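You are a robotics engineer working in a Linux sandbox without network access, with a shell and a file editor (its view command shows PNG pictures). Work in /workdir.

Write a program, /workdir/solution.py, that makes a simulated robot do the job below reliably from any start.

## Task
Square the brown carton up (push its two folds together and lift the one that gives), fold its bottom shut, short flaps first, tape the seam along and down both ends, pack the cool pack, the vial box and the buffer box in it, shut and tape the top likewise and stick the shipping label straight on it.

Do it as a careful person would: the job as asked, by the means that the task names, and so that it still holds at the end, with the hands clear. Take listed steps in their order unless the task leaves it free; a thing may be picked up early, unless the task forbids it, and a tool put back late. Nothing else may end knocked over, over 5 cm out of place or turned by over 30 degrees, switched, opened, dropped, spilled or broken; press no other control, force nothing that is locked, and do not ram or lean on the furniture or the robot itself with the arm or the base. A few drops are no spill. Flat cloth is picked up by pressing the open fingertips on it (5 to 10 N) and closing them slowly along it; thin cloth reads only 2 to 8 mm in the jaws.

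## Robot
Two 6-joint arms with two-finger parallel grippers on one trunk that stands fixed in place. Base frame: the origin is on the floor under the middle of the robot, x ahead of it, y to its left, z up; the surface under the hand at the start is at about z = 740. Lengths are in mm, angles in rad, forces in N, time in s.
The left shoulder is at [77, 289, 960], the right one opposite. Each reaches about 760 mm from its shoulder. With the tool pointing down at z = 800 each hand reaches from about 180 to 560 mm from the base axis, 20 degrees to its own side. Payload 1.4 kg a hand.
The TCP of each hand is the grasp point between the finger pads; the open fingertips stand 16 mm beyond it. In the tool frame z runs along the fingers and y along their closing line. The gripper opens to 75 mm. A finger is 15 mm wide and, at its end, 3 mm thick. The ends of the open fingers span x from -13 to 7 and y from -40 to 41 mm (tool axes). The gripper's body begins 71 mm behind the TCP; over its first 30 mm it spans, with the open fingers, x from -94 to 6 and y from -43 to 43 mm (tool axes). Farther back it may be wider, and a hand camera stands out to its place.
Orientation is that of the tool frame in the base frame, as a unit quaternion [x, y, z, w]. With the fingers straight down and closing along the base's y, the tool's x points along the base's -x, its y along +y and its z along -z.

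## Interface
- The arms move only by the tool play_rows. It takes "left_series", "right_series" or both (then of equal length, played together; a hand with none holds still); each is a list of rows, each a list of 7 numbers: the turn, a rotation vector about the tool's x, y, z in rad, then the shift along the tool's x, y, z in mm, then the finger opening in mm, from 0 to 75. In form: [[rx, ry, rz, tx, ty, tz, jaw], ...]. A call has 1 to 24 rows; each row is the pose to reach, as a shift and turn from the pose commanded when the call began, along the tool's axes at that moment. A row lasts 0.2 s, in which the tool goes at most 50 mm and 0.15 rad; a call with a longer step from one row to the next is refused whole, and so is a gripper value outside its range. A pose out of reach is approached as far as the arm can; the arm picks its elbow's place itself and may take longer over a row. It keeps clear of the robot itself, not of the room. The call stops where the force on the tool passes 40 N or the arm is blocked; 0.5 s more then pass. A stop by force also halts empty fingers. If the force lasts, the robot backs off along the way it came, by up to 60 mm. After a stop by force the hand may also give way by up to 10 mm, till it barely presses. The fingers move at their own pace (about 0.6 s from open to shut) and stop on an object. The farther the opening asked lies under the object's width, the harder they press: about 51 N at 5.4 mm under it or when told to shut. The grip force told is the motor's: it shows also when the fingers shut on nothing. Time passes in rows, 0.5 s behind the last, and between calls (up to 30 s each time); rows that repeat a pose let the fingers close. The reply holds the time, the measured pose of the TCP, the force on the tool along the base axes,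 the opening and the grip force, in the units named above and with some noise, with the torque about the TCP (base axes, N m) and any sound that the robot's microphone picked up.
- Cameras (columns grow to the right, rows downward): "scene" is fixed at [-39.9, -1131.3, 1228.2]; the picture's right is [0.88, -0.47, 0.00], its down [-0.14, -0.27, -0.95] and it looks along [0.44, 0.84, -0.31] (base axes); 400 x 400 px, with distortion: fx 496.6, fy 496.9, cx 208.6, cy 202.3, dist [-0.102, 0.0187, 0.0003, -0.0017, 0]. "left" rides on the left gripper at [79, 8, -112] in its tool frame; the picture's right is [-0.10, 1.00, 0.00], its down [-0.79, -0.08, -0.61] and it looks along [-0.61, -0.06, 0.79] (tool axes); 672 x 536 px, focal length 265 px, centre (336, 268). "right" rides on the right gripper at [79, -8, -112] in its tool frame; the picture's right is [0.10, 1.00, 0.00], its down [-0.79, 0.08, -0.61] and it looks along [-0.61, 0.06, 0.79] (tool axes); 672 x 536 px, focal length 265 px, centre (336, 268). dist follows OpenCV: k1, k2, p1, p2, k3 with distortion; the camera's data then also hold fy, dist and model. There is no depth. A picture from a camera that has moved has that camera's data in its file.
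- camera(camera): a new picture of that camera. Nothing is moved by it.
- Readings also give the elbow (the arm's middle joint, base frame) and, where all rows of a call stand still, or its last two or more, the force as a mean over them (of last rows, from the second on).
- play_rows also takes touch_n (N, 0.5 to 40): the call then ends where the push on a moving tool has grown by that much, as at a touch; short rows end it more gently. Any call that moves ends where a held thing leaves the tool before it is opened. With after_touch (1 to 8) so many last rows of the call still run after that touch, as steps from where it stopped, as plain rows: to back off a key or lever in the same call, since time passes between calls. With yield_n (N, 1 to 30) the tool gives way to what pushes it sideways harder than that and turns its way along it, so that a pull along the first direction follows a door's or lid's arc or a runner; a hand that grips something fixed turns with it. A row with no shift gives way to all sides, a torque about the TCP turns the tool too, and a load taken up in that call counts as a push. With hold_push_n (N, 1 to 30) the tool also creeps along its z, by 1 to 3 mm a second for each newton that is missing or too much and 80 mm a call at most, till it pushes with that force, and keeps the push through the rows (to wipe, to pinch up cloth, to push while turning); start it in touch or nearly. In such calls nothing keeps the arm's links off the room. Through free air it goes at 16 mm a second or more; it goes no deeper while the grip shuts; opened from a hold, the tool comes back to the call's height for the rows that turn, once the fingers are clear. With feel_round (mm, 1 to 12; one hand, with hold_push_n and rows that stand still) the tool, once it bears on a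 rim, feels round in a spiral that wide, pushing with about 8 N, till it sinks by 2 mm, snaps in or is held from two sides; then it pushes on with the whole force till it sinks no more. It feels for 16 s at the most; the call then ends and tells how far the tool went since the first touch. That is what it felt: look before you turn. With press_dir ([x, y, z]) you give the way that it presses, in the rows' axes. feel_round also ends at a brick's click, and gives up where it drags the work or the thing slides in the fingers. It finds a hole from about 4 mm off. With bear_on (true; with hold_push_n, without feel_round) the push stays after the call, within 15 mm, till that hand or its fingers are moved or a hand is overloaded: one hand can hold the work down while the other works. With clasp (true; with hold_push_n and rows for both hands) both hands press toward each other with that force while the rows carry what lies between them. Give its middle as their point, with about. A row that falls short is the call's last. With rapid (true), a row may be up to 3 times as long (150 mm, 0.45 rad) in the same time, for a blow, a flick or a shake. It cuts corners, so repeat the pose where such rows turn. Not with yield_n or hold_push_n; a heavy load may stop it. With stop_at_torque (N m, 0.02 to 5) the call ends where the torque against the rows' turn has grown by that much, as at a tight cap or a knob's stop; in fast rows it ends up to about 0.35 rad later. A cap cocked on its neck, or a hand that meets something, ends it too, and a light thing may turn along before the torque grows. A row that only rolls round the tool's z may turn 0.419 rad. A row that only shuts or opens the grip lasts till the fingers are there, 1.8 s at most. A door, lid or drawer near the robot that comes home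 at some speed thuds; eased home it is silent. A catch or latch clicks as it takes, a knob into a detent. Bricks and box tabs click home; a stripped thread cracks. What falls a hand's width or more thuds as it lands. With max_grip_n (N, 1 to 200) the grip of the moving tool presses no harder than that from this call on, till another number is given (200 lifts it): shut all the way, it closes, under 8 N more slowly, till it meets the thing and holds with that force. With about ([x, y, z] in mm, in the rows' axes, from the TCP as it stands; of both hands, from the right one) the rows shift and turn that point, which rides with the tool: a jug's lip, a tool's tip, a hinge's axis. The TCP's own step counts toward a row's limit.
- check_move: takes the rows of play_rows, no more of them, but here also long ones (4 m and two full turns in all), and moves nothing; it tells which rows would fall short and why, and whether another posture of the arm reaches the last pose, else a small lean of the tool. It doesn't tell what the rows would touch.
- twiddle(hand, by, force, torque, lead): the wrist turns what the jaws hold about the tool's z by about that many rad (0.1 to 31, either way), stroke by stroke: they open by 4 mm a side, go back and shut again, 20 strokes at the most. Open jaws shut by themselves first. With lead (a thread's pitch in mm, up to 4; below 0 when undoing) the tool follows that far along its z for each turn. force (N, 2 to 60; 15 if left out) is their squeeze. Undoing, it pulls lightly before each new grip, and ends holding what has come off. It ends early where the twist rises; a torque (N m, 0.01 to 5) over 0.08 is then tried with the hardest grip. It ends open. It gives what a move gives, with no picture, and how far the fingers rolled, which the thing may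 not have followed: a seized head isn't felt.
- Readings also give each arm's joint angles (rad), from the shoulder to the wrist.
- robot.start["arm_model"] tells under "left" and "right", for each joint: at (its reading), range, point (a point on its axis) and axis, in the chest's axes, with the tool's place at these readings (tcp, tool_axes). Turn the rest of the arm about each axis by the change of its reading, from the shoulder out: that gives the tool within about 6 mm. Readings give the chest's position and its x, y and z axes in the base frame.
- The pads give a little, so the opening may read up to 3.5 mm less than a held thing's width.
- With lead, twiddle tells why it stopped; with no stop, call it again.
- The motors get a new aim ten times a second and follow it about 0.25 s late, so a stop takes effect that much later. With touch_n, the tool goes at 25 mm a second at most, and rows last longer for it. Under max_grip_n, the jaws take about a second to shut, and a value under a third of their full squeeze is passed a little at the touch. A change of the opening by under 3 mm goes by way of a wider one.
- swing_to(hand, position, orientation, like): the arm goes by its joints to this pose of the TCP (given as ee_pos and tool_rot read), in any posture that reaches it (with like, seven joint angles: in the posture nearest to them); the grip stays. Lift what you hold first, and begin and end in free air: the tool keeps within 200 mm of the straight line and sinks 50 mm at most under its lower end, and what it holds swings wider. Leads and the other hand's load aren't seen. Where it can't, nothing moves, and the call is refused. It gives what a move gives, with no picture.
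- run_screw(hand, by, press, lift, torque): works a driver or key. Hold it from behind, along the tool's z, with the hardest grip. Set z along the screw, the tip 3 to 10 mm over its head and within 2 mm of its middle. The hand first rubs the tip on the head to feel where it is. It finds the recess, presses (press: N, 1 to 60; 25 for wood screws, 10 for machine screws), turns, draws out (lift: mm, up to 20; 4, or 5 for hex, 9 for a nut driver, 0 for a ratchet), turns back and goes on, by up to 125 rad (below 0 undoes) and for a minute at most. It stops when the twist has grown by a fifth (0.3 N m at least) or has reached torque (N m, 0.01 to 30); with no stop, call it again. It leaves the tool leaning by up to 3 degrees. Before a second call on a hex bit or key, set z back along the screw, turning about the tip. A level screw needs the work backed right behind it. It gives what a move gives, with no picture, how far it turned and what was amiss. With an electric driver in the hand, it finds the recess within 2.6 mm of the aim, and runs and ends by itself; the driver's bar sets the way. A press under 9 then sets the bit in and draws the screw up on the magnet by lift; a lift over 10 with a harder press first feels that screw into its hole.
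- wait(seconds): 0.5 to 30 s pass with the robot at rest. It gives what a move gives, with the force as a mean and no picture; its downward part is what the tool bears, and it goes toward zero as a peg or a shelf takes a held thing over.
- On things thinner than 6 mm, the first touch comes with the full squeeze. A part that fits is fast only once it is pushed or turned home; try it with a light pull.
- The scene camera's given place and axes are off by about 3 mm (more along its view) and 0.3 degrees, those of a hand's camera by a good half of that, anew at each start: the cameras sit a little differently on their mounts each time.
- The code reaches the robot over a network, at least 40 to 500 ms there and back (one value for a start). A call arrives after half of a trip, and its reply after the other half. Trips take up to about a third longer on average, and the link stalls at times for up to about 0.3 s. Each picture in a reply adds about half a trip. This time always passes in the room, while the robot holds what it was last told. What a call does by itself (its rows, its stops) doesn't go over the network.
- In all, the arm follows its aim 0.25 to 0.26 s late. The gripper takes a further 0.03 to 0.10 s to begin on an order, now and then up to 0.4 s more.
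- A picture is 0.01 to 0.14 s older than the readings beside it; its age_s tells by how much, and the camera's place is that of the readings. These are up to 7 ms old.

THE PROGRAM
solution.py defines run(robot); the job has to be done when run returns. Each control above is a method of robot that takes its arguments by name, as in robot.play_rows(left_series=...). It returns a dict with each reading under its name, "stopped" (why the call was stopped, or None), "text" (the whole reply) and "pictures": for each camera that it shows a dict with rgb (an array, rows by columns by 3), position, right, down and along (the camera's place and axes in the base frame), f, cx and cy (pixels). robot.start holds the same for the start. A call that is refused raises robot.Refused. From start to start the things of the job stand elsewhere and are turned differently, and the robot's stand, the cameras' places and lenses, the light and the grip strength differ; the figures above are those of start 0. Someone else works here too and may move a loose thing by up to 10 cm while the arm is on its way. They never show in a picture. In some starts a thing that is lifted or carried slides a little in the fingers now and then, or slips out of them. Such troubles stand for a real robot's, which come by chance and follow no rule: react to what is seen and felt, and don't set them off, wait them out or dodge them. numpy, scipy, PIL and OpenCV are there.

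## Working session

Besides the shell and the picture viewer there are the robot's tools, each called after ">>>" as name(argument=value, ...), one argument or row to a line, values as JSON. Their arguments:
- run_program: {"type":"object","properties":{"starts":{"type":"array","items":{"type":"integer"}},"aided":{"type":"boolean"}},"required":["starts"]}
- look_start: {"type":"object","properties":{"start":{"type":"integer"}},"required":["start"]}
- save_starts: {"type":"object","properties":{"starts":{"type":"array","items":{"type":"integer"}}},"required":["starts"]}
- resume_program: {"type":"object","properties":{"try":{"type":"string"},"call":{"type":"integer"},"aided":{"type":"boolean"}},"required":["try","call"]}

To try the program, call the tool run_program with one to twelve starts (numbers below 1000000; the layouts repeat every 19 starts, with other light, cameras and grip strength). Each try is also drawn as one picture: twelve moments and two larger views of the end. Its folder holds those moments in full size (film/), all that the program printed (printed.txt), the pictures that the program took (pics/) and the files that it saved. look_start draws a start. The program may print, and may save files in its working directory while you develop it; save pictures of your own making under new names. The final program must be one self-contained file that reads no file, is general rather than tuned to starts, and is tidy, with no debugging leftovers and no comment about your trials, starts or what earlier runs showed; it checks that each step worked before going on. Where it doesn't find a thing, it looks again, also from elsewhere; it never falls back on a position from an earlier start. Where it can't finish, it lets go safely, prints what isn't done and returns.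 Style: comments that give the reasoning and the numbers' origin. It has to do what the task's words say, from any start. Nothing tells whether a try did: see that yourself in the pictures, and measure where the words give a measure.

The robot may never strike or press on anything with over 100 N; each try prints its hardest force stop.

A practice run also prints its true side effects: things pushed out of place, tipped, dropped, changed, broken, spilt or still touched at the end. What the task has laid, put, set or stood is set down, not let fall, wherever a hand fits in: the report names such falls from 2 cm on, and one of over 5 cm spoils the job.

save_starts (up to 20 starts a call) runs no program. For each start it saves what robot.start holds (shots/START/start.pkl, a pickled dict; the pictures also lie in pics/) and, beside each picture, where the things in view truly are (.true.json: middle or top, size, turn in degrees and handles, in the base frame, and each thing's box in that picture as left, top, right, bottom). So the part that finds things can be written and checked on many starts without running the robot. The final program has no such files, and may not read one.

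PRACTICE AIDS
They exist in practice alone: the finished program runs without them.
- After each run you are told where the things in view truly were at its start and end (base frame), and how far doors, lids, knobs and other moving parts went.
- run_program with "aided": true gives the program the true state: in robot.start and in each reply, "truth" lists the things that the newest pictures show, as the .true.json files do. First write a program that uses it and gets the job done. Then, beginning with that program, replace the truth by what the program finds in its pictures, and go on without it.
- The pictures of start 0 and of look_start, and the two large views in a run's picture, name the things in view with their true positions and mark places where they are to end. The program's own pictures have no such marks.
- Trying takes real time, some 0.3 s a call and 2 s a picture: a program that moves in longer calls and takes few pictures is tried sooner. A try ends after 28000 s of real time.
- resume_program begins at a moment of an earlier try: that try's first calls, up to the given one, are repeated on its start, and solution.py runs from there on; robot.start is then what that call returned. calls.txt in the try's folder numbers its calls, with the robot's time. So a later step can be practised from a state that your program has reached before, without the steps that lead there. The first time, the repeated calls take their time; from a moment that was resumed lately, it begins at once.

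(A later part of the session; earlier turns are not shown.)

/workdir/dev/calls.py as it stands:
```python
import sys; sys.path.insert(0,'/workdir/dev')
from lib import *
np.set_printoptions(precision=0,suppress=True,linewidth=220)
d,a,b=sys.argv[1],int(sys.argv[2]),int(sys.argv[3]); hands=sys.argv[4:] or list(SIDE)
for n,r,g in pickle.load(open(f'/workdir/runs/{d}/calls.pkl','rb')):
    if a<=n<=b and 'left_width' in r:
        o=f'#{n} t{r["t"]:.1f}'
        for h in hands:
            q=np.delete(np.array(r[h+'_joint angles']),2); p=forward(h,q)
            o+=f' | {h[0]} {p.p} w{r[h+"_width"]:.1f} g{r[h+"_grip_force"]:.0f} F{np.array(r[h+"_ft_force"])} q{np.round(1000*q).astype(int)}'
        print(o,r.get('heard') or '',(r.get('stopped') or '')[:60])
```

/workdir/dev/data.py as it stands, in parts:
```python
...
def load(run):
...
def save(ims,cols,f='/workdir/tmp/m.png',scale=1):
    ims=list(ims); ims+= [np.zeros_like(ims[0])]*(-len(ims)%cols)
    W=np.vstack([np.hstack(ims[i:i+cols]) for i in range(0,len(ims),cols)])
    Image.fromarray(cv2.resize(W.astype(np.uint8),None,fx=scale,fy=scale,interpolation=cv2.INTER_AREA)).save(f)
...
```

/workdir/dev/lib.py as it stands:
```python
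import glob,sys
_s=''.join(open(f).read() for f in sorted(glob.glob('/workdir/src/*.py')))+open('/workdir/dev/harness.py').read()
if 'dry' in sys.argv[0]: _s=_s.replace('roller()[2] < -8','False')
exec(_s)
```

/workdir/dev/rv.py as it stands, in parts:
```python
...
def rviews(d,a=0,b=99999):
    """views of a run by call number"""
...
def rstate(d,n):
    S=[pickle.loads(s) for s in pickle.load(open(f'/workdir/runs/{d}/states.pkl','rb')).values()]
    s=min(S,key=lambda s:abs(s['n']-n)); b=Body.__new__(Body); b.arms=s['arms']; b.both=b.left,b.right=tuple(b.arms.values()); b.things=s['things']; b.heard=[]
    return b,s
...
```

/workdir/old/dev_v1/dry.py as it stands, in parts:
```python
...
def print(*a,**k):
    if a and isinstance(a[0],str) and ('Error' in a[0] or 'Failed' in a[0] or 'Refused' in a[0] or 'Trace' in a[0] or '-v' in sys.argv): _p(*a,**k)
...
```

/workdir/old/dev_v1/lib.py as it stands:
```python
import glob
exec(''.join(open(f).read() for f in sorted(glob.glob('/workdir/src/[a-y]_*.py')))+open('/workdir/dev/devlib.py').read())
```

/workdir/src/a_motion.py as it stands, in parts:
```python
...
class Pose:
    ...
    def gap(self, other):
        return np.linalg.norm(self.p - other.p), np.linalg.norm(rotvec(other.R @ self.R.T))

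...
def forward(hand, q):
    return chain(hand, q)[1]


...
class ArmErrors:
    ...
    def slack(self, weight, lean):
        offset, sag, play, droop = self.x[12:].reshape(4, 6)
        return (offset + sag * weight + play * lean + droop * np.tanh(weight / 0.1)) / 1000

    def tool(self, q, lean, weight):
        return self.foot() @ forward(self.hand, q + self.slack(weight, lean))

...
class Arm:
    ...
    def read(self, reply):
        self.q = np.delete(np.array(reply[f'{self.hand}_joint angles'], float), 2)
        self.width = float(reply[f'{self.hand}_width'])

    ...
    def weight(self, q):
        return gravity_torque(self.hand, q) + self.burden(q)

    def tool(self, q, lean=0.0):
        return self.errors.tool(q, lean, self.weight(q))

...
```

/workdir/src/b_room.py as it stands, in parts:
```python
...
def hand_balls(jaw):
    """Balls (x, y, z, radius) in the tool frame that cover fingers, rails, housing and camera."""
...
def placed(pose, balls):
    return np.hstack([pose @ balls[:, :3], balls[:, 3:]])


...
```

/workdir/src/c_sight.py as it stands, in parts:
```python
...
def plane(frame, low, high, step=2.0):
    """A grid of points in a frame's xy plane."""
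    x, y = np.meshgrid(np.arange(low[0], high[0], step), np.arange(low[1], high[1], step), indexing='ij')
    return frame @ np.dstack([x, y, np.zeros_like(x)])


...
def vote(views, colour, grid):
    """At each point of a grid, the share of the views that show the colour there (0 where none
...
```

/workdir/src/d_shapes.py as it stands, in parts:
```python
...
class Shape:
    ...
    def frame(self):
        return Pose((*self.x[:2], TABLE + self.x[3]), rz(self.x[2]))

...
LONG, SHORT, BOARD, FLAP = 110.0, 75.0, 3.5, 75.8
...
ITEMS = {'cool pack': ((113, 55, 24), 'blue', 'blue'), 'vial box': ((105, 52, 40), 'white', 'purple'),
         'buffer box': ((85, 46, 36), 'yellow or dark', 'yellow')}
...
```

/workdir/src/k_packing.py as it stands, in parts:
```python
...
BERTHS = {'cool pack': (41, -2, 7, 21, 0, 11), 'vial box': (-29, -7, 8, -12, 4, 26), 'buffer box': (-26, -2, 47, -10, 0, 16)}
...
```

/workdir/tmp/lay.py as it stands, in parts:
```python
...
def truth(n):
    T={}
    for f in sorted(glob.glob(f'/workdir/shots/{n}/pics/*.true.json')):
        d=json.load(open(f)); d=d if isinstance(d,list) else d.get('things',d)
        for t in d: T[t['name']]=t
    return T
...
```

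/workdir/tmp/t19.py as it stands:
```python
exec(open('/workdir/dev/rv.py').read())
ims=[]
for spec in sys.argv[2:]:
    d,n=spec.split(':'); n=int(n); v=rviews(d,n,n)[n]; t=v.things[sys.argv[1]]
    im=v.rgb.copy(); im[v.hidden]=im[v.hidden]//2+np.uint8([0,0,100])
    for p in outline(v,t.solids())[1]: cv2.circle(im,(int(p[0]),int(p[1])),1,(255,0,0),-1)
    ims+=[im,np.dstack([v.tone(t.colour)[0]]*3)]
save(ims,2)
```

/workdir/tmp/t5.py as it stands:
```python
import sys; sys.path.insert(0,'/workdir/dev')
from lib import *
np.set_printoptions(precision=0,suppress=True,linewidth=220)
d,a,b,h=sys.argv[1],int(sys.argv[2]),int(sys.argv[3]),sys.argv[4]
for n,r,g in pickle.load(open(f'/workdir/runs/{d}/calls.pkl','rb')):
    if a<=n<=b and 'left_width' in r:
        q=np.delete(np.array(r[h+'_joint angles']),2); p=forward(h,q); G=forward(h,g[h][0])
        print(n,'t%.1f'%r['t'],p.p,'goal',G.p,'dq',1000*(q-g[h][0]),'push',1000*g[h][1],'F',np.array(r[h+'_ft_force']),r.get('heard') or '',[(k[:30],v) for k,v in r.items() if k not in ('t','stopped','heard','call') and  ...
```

View /workdir/tmp/m.png

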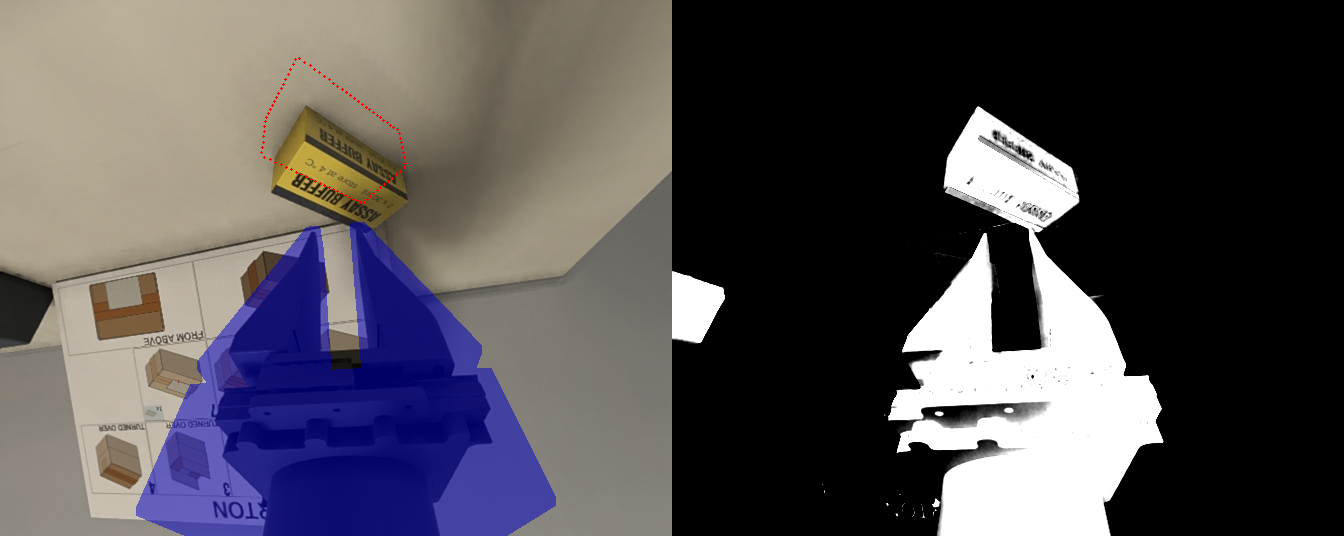

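```bash
cd /workdir && python3 dev/calls.py 076_start5 475 478 left | cut -c1-260; python3 - <<'E'
exec(open('/workdir/dev/rv.py').read())
np.set_printoptions(precision=3,suppress=True,linewidth=220)
V=rviews('076_start5',470,510)
for n in (478,484,490,496):
    v=V[n]; print(n,v.q,v.lean,v.weight,v.arm.errors.slack(v.weight,v.lean),v.tool.p,forward('left',v.q).p,v.truth.get('buffer box',{}).get('centre'))
    t=v.things['buffer box']; print(t.frame.p, t.size)
print(v.arm.errors.x.reshape(6,6))
E
grep "buffer" runs/076_start5/log.txt | head -5
```

```text
#477 t930.1 | l [648. 200. 859.] w22.0 g0 F[-14.   3.  -2.] q[ 178 1173  531  915 1597  -28]  
478 [ 0.179  1.177  0.532  0.921  1.597 -0.027] [-1.  1. -1. -1.  1.  1.] [ 0.    13.438  5.904  0.857 -0.016  0.001] [ 0.002  0.009  0.007  0.057 -0.035  0.026] [644.408 197.834 848.11 ] [645.422 199.584 855.849] [648.0, 206.0, 758.0]
[648.507 200.455 739.56 ] [85. 46. 36.]
484 [ 0.179  1.193  0.488  0.926  1.6   -0.023] [-1.  1. -1. -1.  1.  1.] [ 0.    13.506  5.924  0.895 -0.018  0.001] [ 0.002  0.009  0.007  0.057 -0.035  0.026] [650.657 197.021 853.092] [651.554 198.844 861.225] [648.0, 206.0, 758.0]
[648.507 200.455 739.56 ] [85. 46. 36.]
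490 [ 0.181  1.183  0.526  0.926  1.598 -0.026] [-1.  1. -1. -1.  1.  1.] [ 0.    13.448  5.895  0.849 -0.017  0.001] [ 0.002  0.009  0.007  0.057 -0.035  0.026] [643.588 196.87  846.319] [644.618 198.573 853.994] [648.0, 206.0, 758.0]
[648.507 200.455 739.56 ] [85. 46. 36.]
496 [ 0.182  1.195  0.469  0.939  1.597 -0.026] [-1.  1. -1. -1.  1.  1.] [ 0.    13.507  5.918  0.9   -0.016  0.001] [ 0.002  0.009  0.007  0.057 -0.035  0.026] [650.732 195.142 856.743] [651.622 196.944 864.914] [648.0, 206.0, 758.0]
[648.507 200.455 739.56 ] [85. 46. 36.]
[[ -2.086   1.004   0.17    0.305  -0.399  -2.374]
 [  4.941 -12.604   0.845  14.494   2.198  -2.827]
 [ -0.833  -2.501   0.607  51.438 -34.196  26.737]
 [  0.      0.942   1.119   3.125   5.527  -0.362]
 [ -2.585  -0.888   0.231  -0.322   0.026  -0.724]
 [  0.     -0.109   0.026   2.855   3.138   1.603]]
#70 t121  buffer box [649.4 201.3] 38.8° s0.90 | err [ 1.4 -4.7] -0.2°
#155 t282    = refind buffer box (from 155) [648.5 200.5] 38.9° s0.90 | err [ 0.5 -5.5] -0.1°
#476 t925  > haul   buffer box
#478 t930    MOVED buffer box s0.05 [-3.3 -5.2] s0.60 [27.2 -6.1] ||  err [ 0.5 -5.5] -0.1°
#478 t930  FAILED the buffer box is not where it was confirm:1473 < slide:1623 < haul:2238 < pack:2288 < pack_items:2699
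```

```bash
cd /workdir && ls runs/076_start5/film; python3 tmp/t19.py "buffer box" 076_start5:484 076_start5:490 076_start5:496; python3 - <<'E'
exec(open('/workdir/dev/rv.py').read())
np.set_printoptions(precision=2,suppress=True,linewidth=220)
V=rviews('076_start5',0,475)
print(np.array([v.weight[3] for v in V.values() if v.arm.hand=='left']))
print(np.array([v.q[2] for v in V.values() if v.arm.hand=='left']))
b,s=rstate('076_start5',476); L=b.things['leaflet']; print(L.frame.p,L.frame.R,L.low,L.high); print({k:v for k,v in s['truth'].items() if 'leaf' in k or 'instr' in k})
v=rviews('076_start5',478,478)[478]; print(v.tool.R, L.gap(placed(v.tool,hand_balls(22.))))
E
python3 dev/calls.py 076_start5 483 484 left | cut -c1-260;python3 dev/calls.py 076_start5 495 496 left | cut -c1-260
```

```text
00_0s.png
01_38s.png
02_67s.png
03_107s.png
04_182s.png
05_256s.png
06_320s.png
07_455s.png
08_631s.png
09_828s.png
10_921s.png
11_1055s.png
[-0.35  0.66  0.55  0.67  0.47 -0.15  0.73  0.35  0.61 -0.04  0.4   1.16  0.61  0.56 -0.05  1.13  0.43  0.6   0.06  0.07  0.07  0.06  0.48  0.52  0.08  0.07  0.48  0.5   0.61  0.52  0.42  0.41  0.73  1.17  0.65  0.65
  0.38  0.65  0.26  0.66  0.73  0.67  0.24  0.68 -0.11  0.67  0.68  1.19  0.66  1.11  0.63  0.63  0.06  0.06  0.24  0.21  0.63  0.05  0.08  0.62  0.05  0.07  0.39  0.2   0.64]
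[1.72 2.09 1.34 2.08 2.32 1.65 2.08 1.35 1.96 1.76 2.35 2.24 2.21 1.57 0.91 2.5  1.23 1.29 1.39 1.48 1.37 1.37 1.7  1.75 1.05 1.13 1.87 1.87 1.34 2.15 2.13 2.05 1.8  2.68 1.61 1.61 1.57 1.63 1.94 1.76 0.91 1.77 1.15
 1.76 1.76 1.78 1.79 2.72 1.78 2.62 1.83 1.83 1.41 1.5  1.02 1.52 1.83 2.08 2.18 1.84 2.06 2.1  0.98 1.51 1.84]
[707.83  22.82 740.  ] [[ 0.87  0.    0.5 ]
 [ 0.    1.    0.  ]
 [-0.5   0.    0.87]] [ -10.   -211.28 -100.  ] [150.   211.28 305.  ]
{'leaflet': {'name': 'leaflet', 'centre': [809.0, 20.0, 873.0], 'size': [420.0, 193.0, 265.0], 'yaw': -90.0, 'tilt': 0, 'foot_top_z': [740.0, 1005.0]}}
[[-0.89  0.18  0.43]
 [ 0.17  0.98 -0.08]
 [-0.43  0.   -0.9 ]] 77.13322970288253
#483 t946.2 | l [654. 199. 870.] w21.7 g0 F[-11.   3.  -1.] q[ 178 1185  475  929 1600  -23]  
#495 t977.7 | l [651. 198. 863.] w22.2 g0 F[-10.   1.  -1.] q[ 180 1199  469  939 1597  -26]  
```

View /workdir/tmp/m.png

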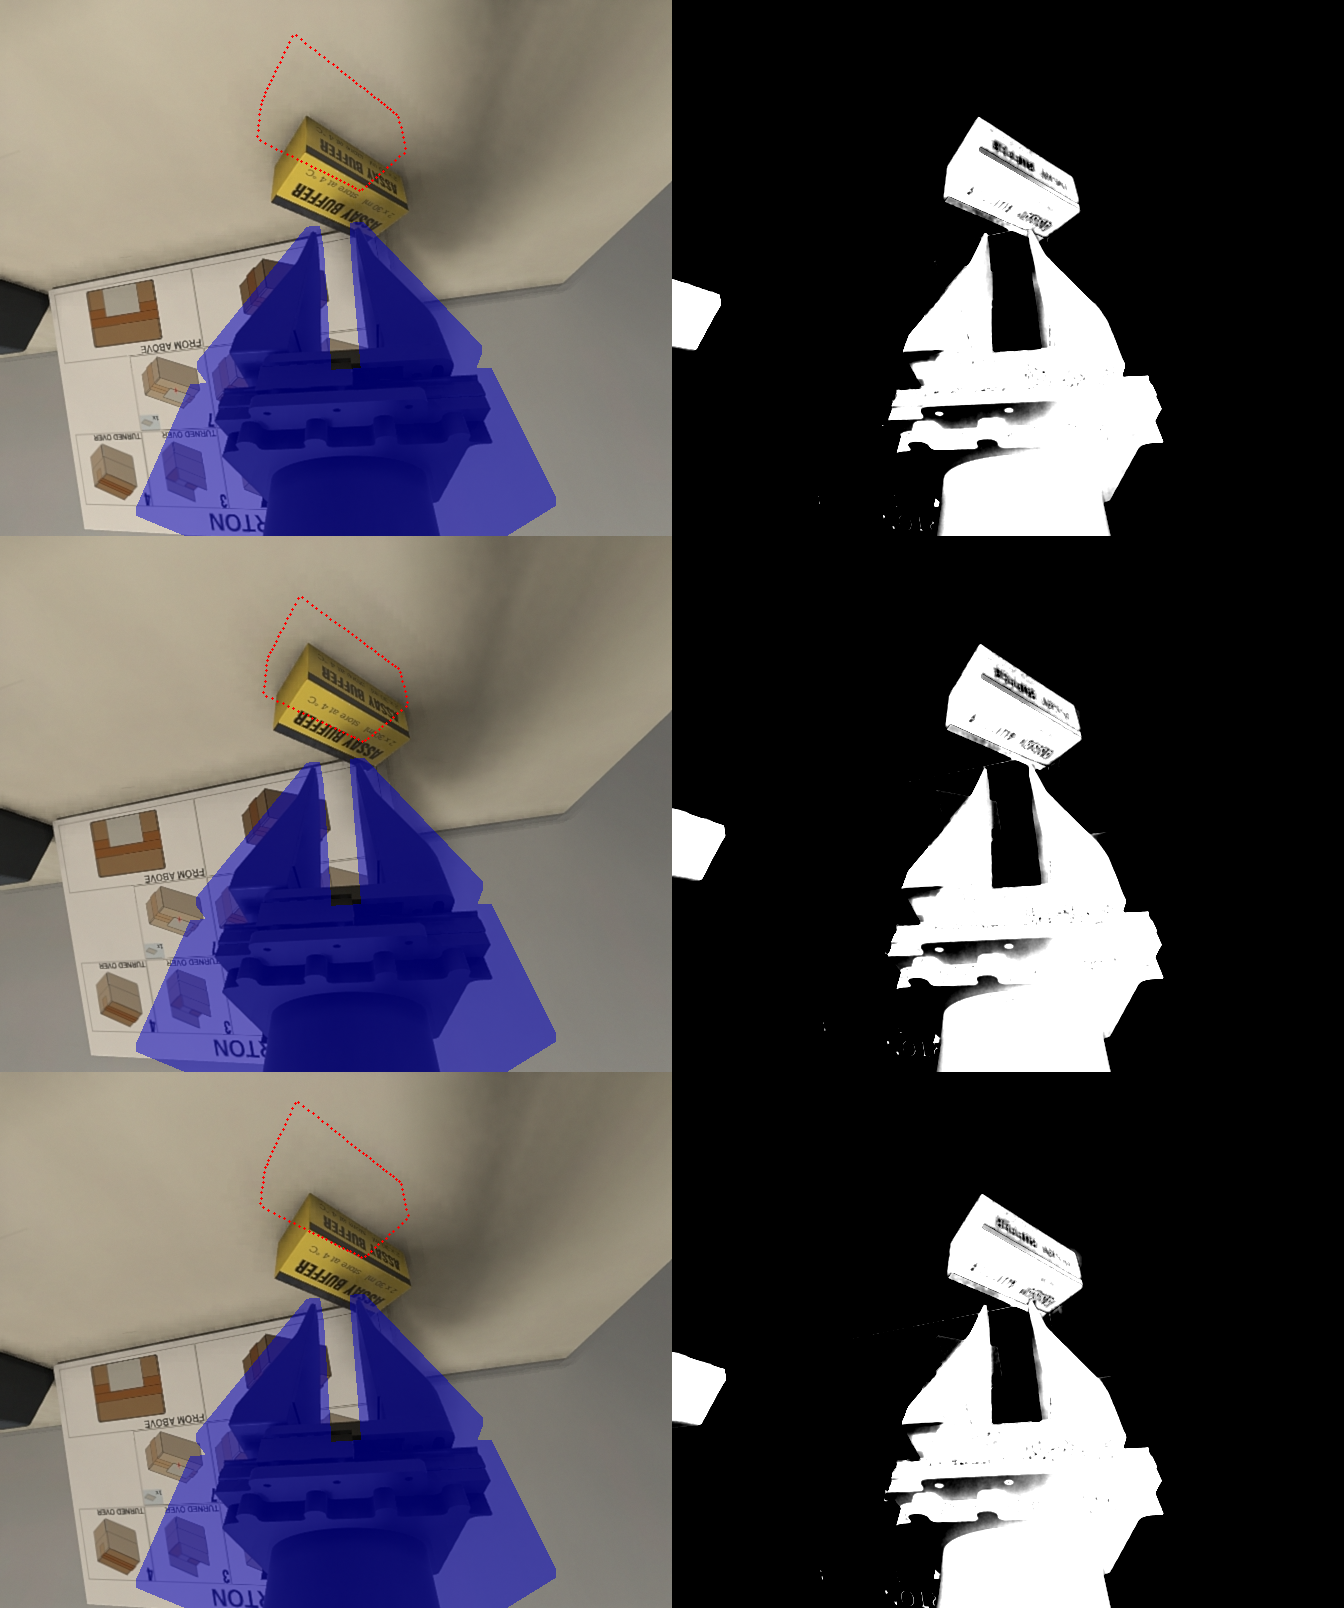

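```bash
cd /workdir && python3 tmp/t5.py 076_start5 475 492 left | cut -c1-250; python3 - <<'E'
import json,glob
for f in sorted(glob.glob('/workdir/runs/076_start5/pics/*left.json'))[-12:]:
    j=json.load(open(f)); print(f[-14:],{k:j[k] for k in j if k in('position','age_s','t')})
E
```

```text
477 t930.1 [648. 200. 859.] goal [ 345.  168. 1033.] dq [ -154.  1349. -1299.  -208.   469.  1613.] push [0. 0. 0. 0. 0. 0.] F [-14.   3.  -2.]  [('left joints allow a turn about', [2.094, -2.094])]
479 t934.9 [ 327.  430. 1026.] goal [647. 201. 861.] dq [ -669. -1391.  1378.    42.  -221.  -454.] push [0. 0. 0. 0. 0. 0.] F [4. 0. 3.]  [('left joints allow a turn about', [1.571, -2.618]), ('right joints allow a turn abou', [2.618, -1.745])]
480 t940.6 [ 348.  170. 1030.] goal [ 327.  430. 1025.] dq [  826.    29.   -23.   123.  -241. -1160.] push [0. 0. 0. 0. 0. 0.] F [-0. -1.  0.]  [('left joints allow a turn about', [0.349, -3.84]), ('right joints allow a turn abou', [3.84, -0.524])]
483 t946.2 [654. 199. 870.] goal [ 345.  168. 1033.] dq [ -154.  1361. -1356.  -193.   472.  1618.] push [0. 0. 0. 0. 0. 0.] F [-11.   3.  -1.]  [('left joints allow a turn about', [2.094, -2.094])]
485 t950.8 [ 325.  430. 1026.] goal [647. 201. 861.] dq [ -671. -1391.  1376.    51.  -221.  -458.] push [0. 0. 0. 0. 0. 0.] F [4. 0. 3.]  [('left joints allow a turn about', [1.571, -2.618]), ('right joints allow a turn abou', [2.618, -1.745])]
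486 t956.6 [ 347.  169. 1030.] goal [ 327.  430. 1025.] dq [  826.    29.   -23.   123.  -246. -1156.] push [0. 0. 0. 0. 0. 0.] F [-0.  2. -0.]  [('left joints allow a turn about', [0.349, -3.84]), ('right joints allow a turn abou', [3.84, -0.524])]
489 t962.0 [645. 199. 855.] goal [ 345.  168. 1033.] dq [ -152.  1356. -1302.  -199.   471.  1615.] push [0. 0. 0. 0. 0. 0.] F [-7.  0. -1.]  [('left joints allow a turn about', [2.094, -2.094])]
491 t966.6 [ 327.  429. 1027.] goal [647. 201. 861.] dq [ -666. -1390.  1374.    45.  -220.  -451.] push [0. 0. 0. 0. 0. 0.] F [3. 1. 2.]  [('left joints allow a turn about', [1.571, -2.618]), ('right joints allow a turn abou', [2.618, -1.745])]
492 t972.4 [ 347.  171. 1029.] goal [ 327.  430. 1025.] dq [  821.    24.   -16.   121.  -244. -1163.] push [0. 0. 0. 0. 0. 0.] F [ 2. -0.  1.]  [('left joints allow a turn about', [0.349, -4.014]), ('right joints allow a turn abou', [3.84, -0.524])]
/526_left.json {'position': [371.2, 284.4, 1102.3], 'age_s': 0.048}
/529_left.json {'position': [524.6, 228.4, 915.5], 'age_s': 0.019}
/532_left.json {'position': [374.6, 284.1, 1098.0], 'age_s': 0.04}
/535_left.json {'position': [529.2, 227.2, 917.9], 'age_s': 0.034}
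/538_left.json {'position': [373.7, 284.8, 1097.3], 'age_s': 0.021}
/541_left.json {'position': [524.1, 227.3, 914.3], 'age_s': 0.032}
/545_left.json {'position': [373.2, 286.5, 1097.4], 'age_s': 0.042}
/548_left.json {'position': [529.3, 226.2, 921.2], 'age_s': 0.026}
/551_left.json {'position': [374.0, 285.5, 1096.1], 'age_s': 0.036}
/554_left.json {'position': [524.9, 225.6, 918.5], 'age_s': 0.02}
/557_left.json {'position': [374.7, 285.1, 1096.4], 'age_s': 0.024}
/560_left.json {'position': [530.6, 226.0, 924.6], 'age_s': 0.024}
```

```bash
cd /workdir && grep -h -B3 -A6 "seen_inside vial box (from [0-9]*) False" runs/076_start{4,18}/log.txt | cut -c1-170; python3 tmp/t12.py 076_start{0,2,4,5,8,18}; grep -h "MOVED\|FAILED" runs/076_start{0,2,4,8,18}/log.txt | cut -c1-200
```

```text
#540 t1005  = pick True
#540 t1005  > lay_in  left
#542 t1010    confirm carton s0.97 [ 0.9 -0. ] s0.97 [ 0.9 -0. ] ||  err [-2.2  3.2 -0.4] 0.2°
#553 t1030  = seen_inside vial box (from 551) False
#553 t1030  > search  vial box [265.8 240.4 739.8]  3
#573 t1066  FAILED the vial box is not to be seen search:1448 < pack:2298 < pack_items:2699
#573 t1066  > let_go 
#578 t1075  = measure (from 574) upright [367.7  19.9] -0.0° s0.92 sk 0.5 fl [ 0.  2.  1. -2.] | err [-1.8  2.9 -0.6] 0.2° walls 89.5 b 90,90,90,90 t 1,0,0,-1
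#579 t1081  > pick  buffer box left [ 0.  0. 32.]@0 66.0 25
#582 t1089    = refind buffer box (from 582) [541.5 231.4] -90.0° s1.00 | err [-0.5  3.4] -0.0°
--
#518 t983  = pick True
#518 t983  > lay_in  left
#521 t991    confirm carton s0.97 [1.4 5.4] s0.99 [1.4 4.8] ||  err [-0.6  1.9 -0.4] -0.3
#532 t1011  = seen_inside vial box (from 530) False
#532 t1011  > search  vial box [410.7 366.5 739.7]  3
#552 t1044  FAILED the vial box is not to be seen search:1448 < pack:2298 < pack_items:2699
#552 t1044  > let_go 
#563 t1064  = measure (from 556) upright [372.6  20.4] -0.2° s0.87 sk 0.1 fl [ 0.  1.  0. -1.] | err [ 0.6  2.4 -0.9] -0.2° walls 89.8 b 90,90,90,90 t 1,0,0,-1
#564 t1068  > pick  buffer box left [ 0.  0. 32.]@0 66.0 25
#566 t1072    = refind buffer box (from 566) [504.2 338.8] -134.9° s1.00 | err [2.2 2.8] 0.1°
start0 l cool goal [41. -2. 17.] at [39. -1. 19.] F [ 1. -0.  1.] after [39. -1. 18.] | cool [36. -3. 20.] y0 t0
start0 l vial goal [-29.  -7.  13.] at [-29.  -7.  17.] F [ 1. -1.  3.] after [-29.  -6.  14.] | cool [36. -3. 19.] y0 t0 vial [-28.  -2.  27.] y0 t0
start0 l buff goal [-26.  -2.  51.] at [-26.  -2.  52.] F [ 2. -2.  1.] after [-26.  -2.  52.] | cool [36. -3. 19.] y0 t0 vial [-28.  -2.  27.] y0 t0 buff [-25.  -3.  65.] y-1 t0
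start2 l cool goal [41. -2. 17.] at [41. -2. 17.] F [ 3. -3.  0.] after [41. -1. 15.] | cool [39. -1. 19.] y1 t0
start2 l vial goal [-29.  -7.  13.] at [-31.  -4.  15.] F [ 0. -2.  4.] after [-31.  -5.  13.] | cool [39. -1. 19.] y1 t0 vial [-28.  -5.  27.] y-0 t0
start2 l buff goal [-26.  -2.  51.] at [-26.   0.  52.] F [ 1. -2.  2.] after [-28.   1.  49.] | cool [39. -1. 19.] y1 t0 vial [-28.  -5.  27.] y-0 t0 buff [-25.  -1.  65.] y-0 t0
start4 l cool goal [41. -2. 17.] at [36. -1. 18.] F [ 0. -0.  2.] after [38. -1. 18.] | cool [34. -3. 21.] y0 t0
start4 l vial goal [-29.  -7.  13.] at [-28.  -5.  16.] F [-2.  2.  2.] after [-30.  -4.  13.] | cool [34. -3. 19.] y0 t0 vial [-28.  -0.  27.] y0 t0
start4 l buff goal [-26.  -2.  51.] at [-26.  -1.  51.] F [ 2. -2.  1.] after [-27.  -0.  50.] | cool [34. -3. 19.] y0 t0 vial [-28.  -0.  27.] y0 t0 buff [-25.  -1.  65.] y0 t0
start5 l cool goal [41. -2. 17.] at [39. -1. 21.] F [-2. -1.  3.] after [38.  0. 14.] | cool [39. -2. 19.] y-1 t0
start5 l vial goal [-29.  -7.  13.] at [-26.  -8.  17.] F [ 1. -2.  2.] after [-29.  -6.  13.] | cool [39. -2. 19.] y-1 t0 vial [-25.  -3.  27.] y-1 t0
start8 l cool goal [41. -2. 17.] at [39. -0. 16.] F [1. 0. 2.] after [39. -1. 15.] | cool [37. -1. 19.] y0 t0
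start8 l vial goal [-29.  -7.  13.] at [-27.  -7.  17.] F [ 0. -1.  3.] after [-29.  -6.  14.] | cool [37. -1. 19.] y0 t0 vial [-28.  -0.  27.] y0 t0
start8 l buff goal [-26.  -2.  51.] at [-27.  -2.  53.] F [ 0. -0.  0.] after [-28.  -2.  53.] | cool [37. -1. 19.] y0 t0 vial [-28.  -0.  27.] y0 t0 buff [-27.  -2.  65.] y0 t0
start18 l cool goal [41. -2. 17.] at [41. -1. 21.] F [-0.  0.  1.] after [41. -1. 20.] | cool [38.  6. 21.] y0 t0
start18 l vial goal [-29.  -7.  13.] at [-30.  -6.  16.] F [-0. -0.  2.] after [-30.  -7.  16.] | cool [38.  6. 19.] y0 t0 vial [-28.  -5.  27.] y0 t0
start18 l buff goal [-26.  -2.  51.] at [-26.  -2.  52.] F [ 1. -2.  3.] after [-26.  -2.  51.] | cool [38.  6. 19.] y0 t0 vial [-28.  -5.  27.] y0 t0 buff [-24.  -4.  65.] y0 t0
#472 t1075  FAILED the move was stopped: stopped in row 4 (left hand): the held thing left the tool; the commanded pose is now the measured one play:433 < move:437 < pick:1585 < pack:2293 < pack_items
#495 t935    MOVED vial box s0.00 [0. 0.] s0.00 [0. 0.] ||  err [64.3 71.5] -0.0°
#573 t1066  FAILED the vial box is not to be seen search:1448 < pack:2298 < pack_items:2699
#77 t152    MOVED buffer box s0.00 [0. 0.] s0.00 [0. 0.] ||  err [-72.6 -55.4] 1.0°
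#552 t1044  FAILED the vial box is not to be seen search:1448 < pack:2298 < pack_items:2699
```

```bash
cd /workdir && cat > tmp/t20.py <<'E'
exec(open('/workdir/dev/rv.py').read())
import re
ims=[]
for d in sys.argv[1:]:
    L=open(f'/workdir/runs/{d}/log.txt').read()
    for n,name in re.findall(r'#(\d+) .*= seen_inside (\w+ \w+)',L):
        n=int(n); v=rviews(d,n,n)[n]; box=v.things['carton']
        h=BERTHS[name][2]+ITEMS[name][0][2]; g=plane(box.frame+h*Z,(-SHORT,-LONG),(SHORT,LONG))
        print(d,name,[(c,4*(vote([v],c,g)>0.5).sum()) for c in('blue','purple','white','yellow')])
        if name=='vial box': ims.append(cv2.resize(v.rgb[0:300,170:500],None,fx=1.4,fy=1.4))
save(ims,3)
E
python3 tmp/t20.py 076_start{0,2,4,5,8,18}
```

```text
076_start0 cool pack [('blue', np.int64(5008)), ('purple', np.int64(0)), ('white', np.int64(1584)), ('yellow', np.int64(0))]
076_start0 vial box [('blue', np.int64(4520)), ('purple', np.int64(1100)), ('white', np.int64(7088)), ('yellow', np.int64(0))]
076_start0 buffer box [('blue', np.int64(3576)), ('purple', np.int64(44)), ('white', np.int64(2104)), ('yellow', np.int64(820))]
076_start2 cool pack [('blue', np.int64(5304)), ('purple', np.int64(0)), ('white', np.int64(1492)), ('yellow', np.int64(0))]
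076_start2 vial box [('blue', np.int64(4684)), ('purple', np.int64(1220)), ('white', np.int64(7040)), ('yellow', np.int64(0))]
076_start2 buffer box [('blue', np.int64(3736)), ('purple', np.int64(48)), ('white', np.int64(1984)), ('yellow', np.int64(636))]
076_start4 cool pack [('blue', np.int64(5324)), ('purple', np.int64(0)), ('white', np.int64(1384)), ('yellow', np.int64(0))]
076_start4 vial box [('blue', np.int64(4668)), ('purple', np.int64(76)), ('white', np.int64(6800)), ('yellow', np.int64(0))]
076_start4 buffer box [('blue', np.int64(3712)), ('purple', np.int64(8)), ('white', np.int64(2004)), ('yellow', np.int64(684))]
076_start5 cool pack [('blue', np.int64(5160)), ('purple', np.int64(0)), ('white', np.int64(1520)), ('yellow', np.int64(0))]
076_start5 vial box [('blue', np.int64(4584)), ('purple', np.int64(1044)), ('white', np.int64(7072)), ('yellow', np.int64(0))]
076_start8 cool pack [('blue', np.int64(5104)), ('purple', np.int64(0)), ('white', np.int64(1592)), ('yellow', np.int64(0))]
076_start8 vial box [('blue', np.int64(4456)), ('purple', np.int64(1116)), ('white', np.int64(7220)), ('yellow', np.int64(0))]
076_start8 buffer box [('blue', np.int64(3576)), ('purple', np.int64(68)), ('white', np.int64(2332)), ('yellow', np.int64(404))]
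076_start18 cool pack [('blue', np.int64(5224)), ('purple', np.int64(0)), ('white', np.int64(1440)), ('yellow', np.int64(0))]
076_start18 vial box [('blue', np.int64(4696)), ('purple', np.int64(8)), ('white', np.int64(6704)), ('yellow', np.int64(0))]
076_start18 buffer box [('blue', np.int64(3672)), ('purple', np.int64(0)), ('white', np.int64(2160)), ('yellow', np.int64(1820))]
```

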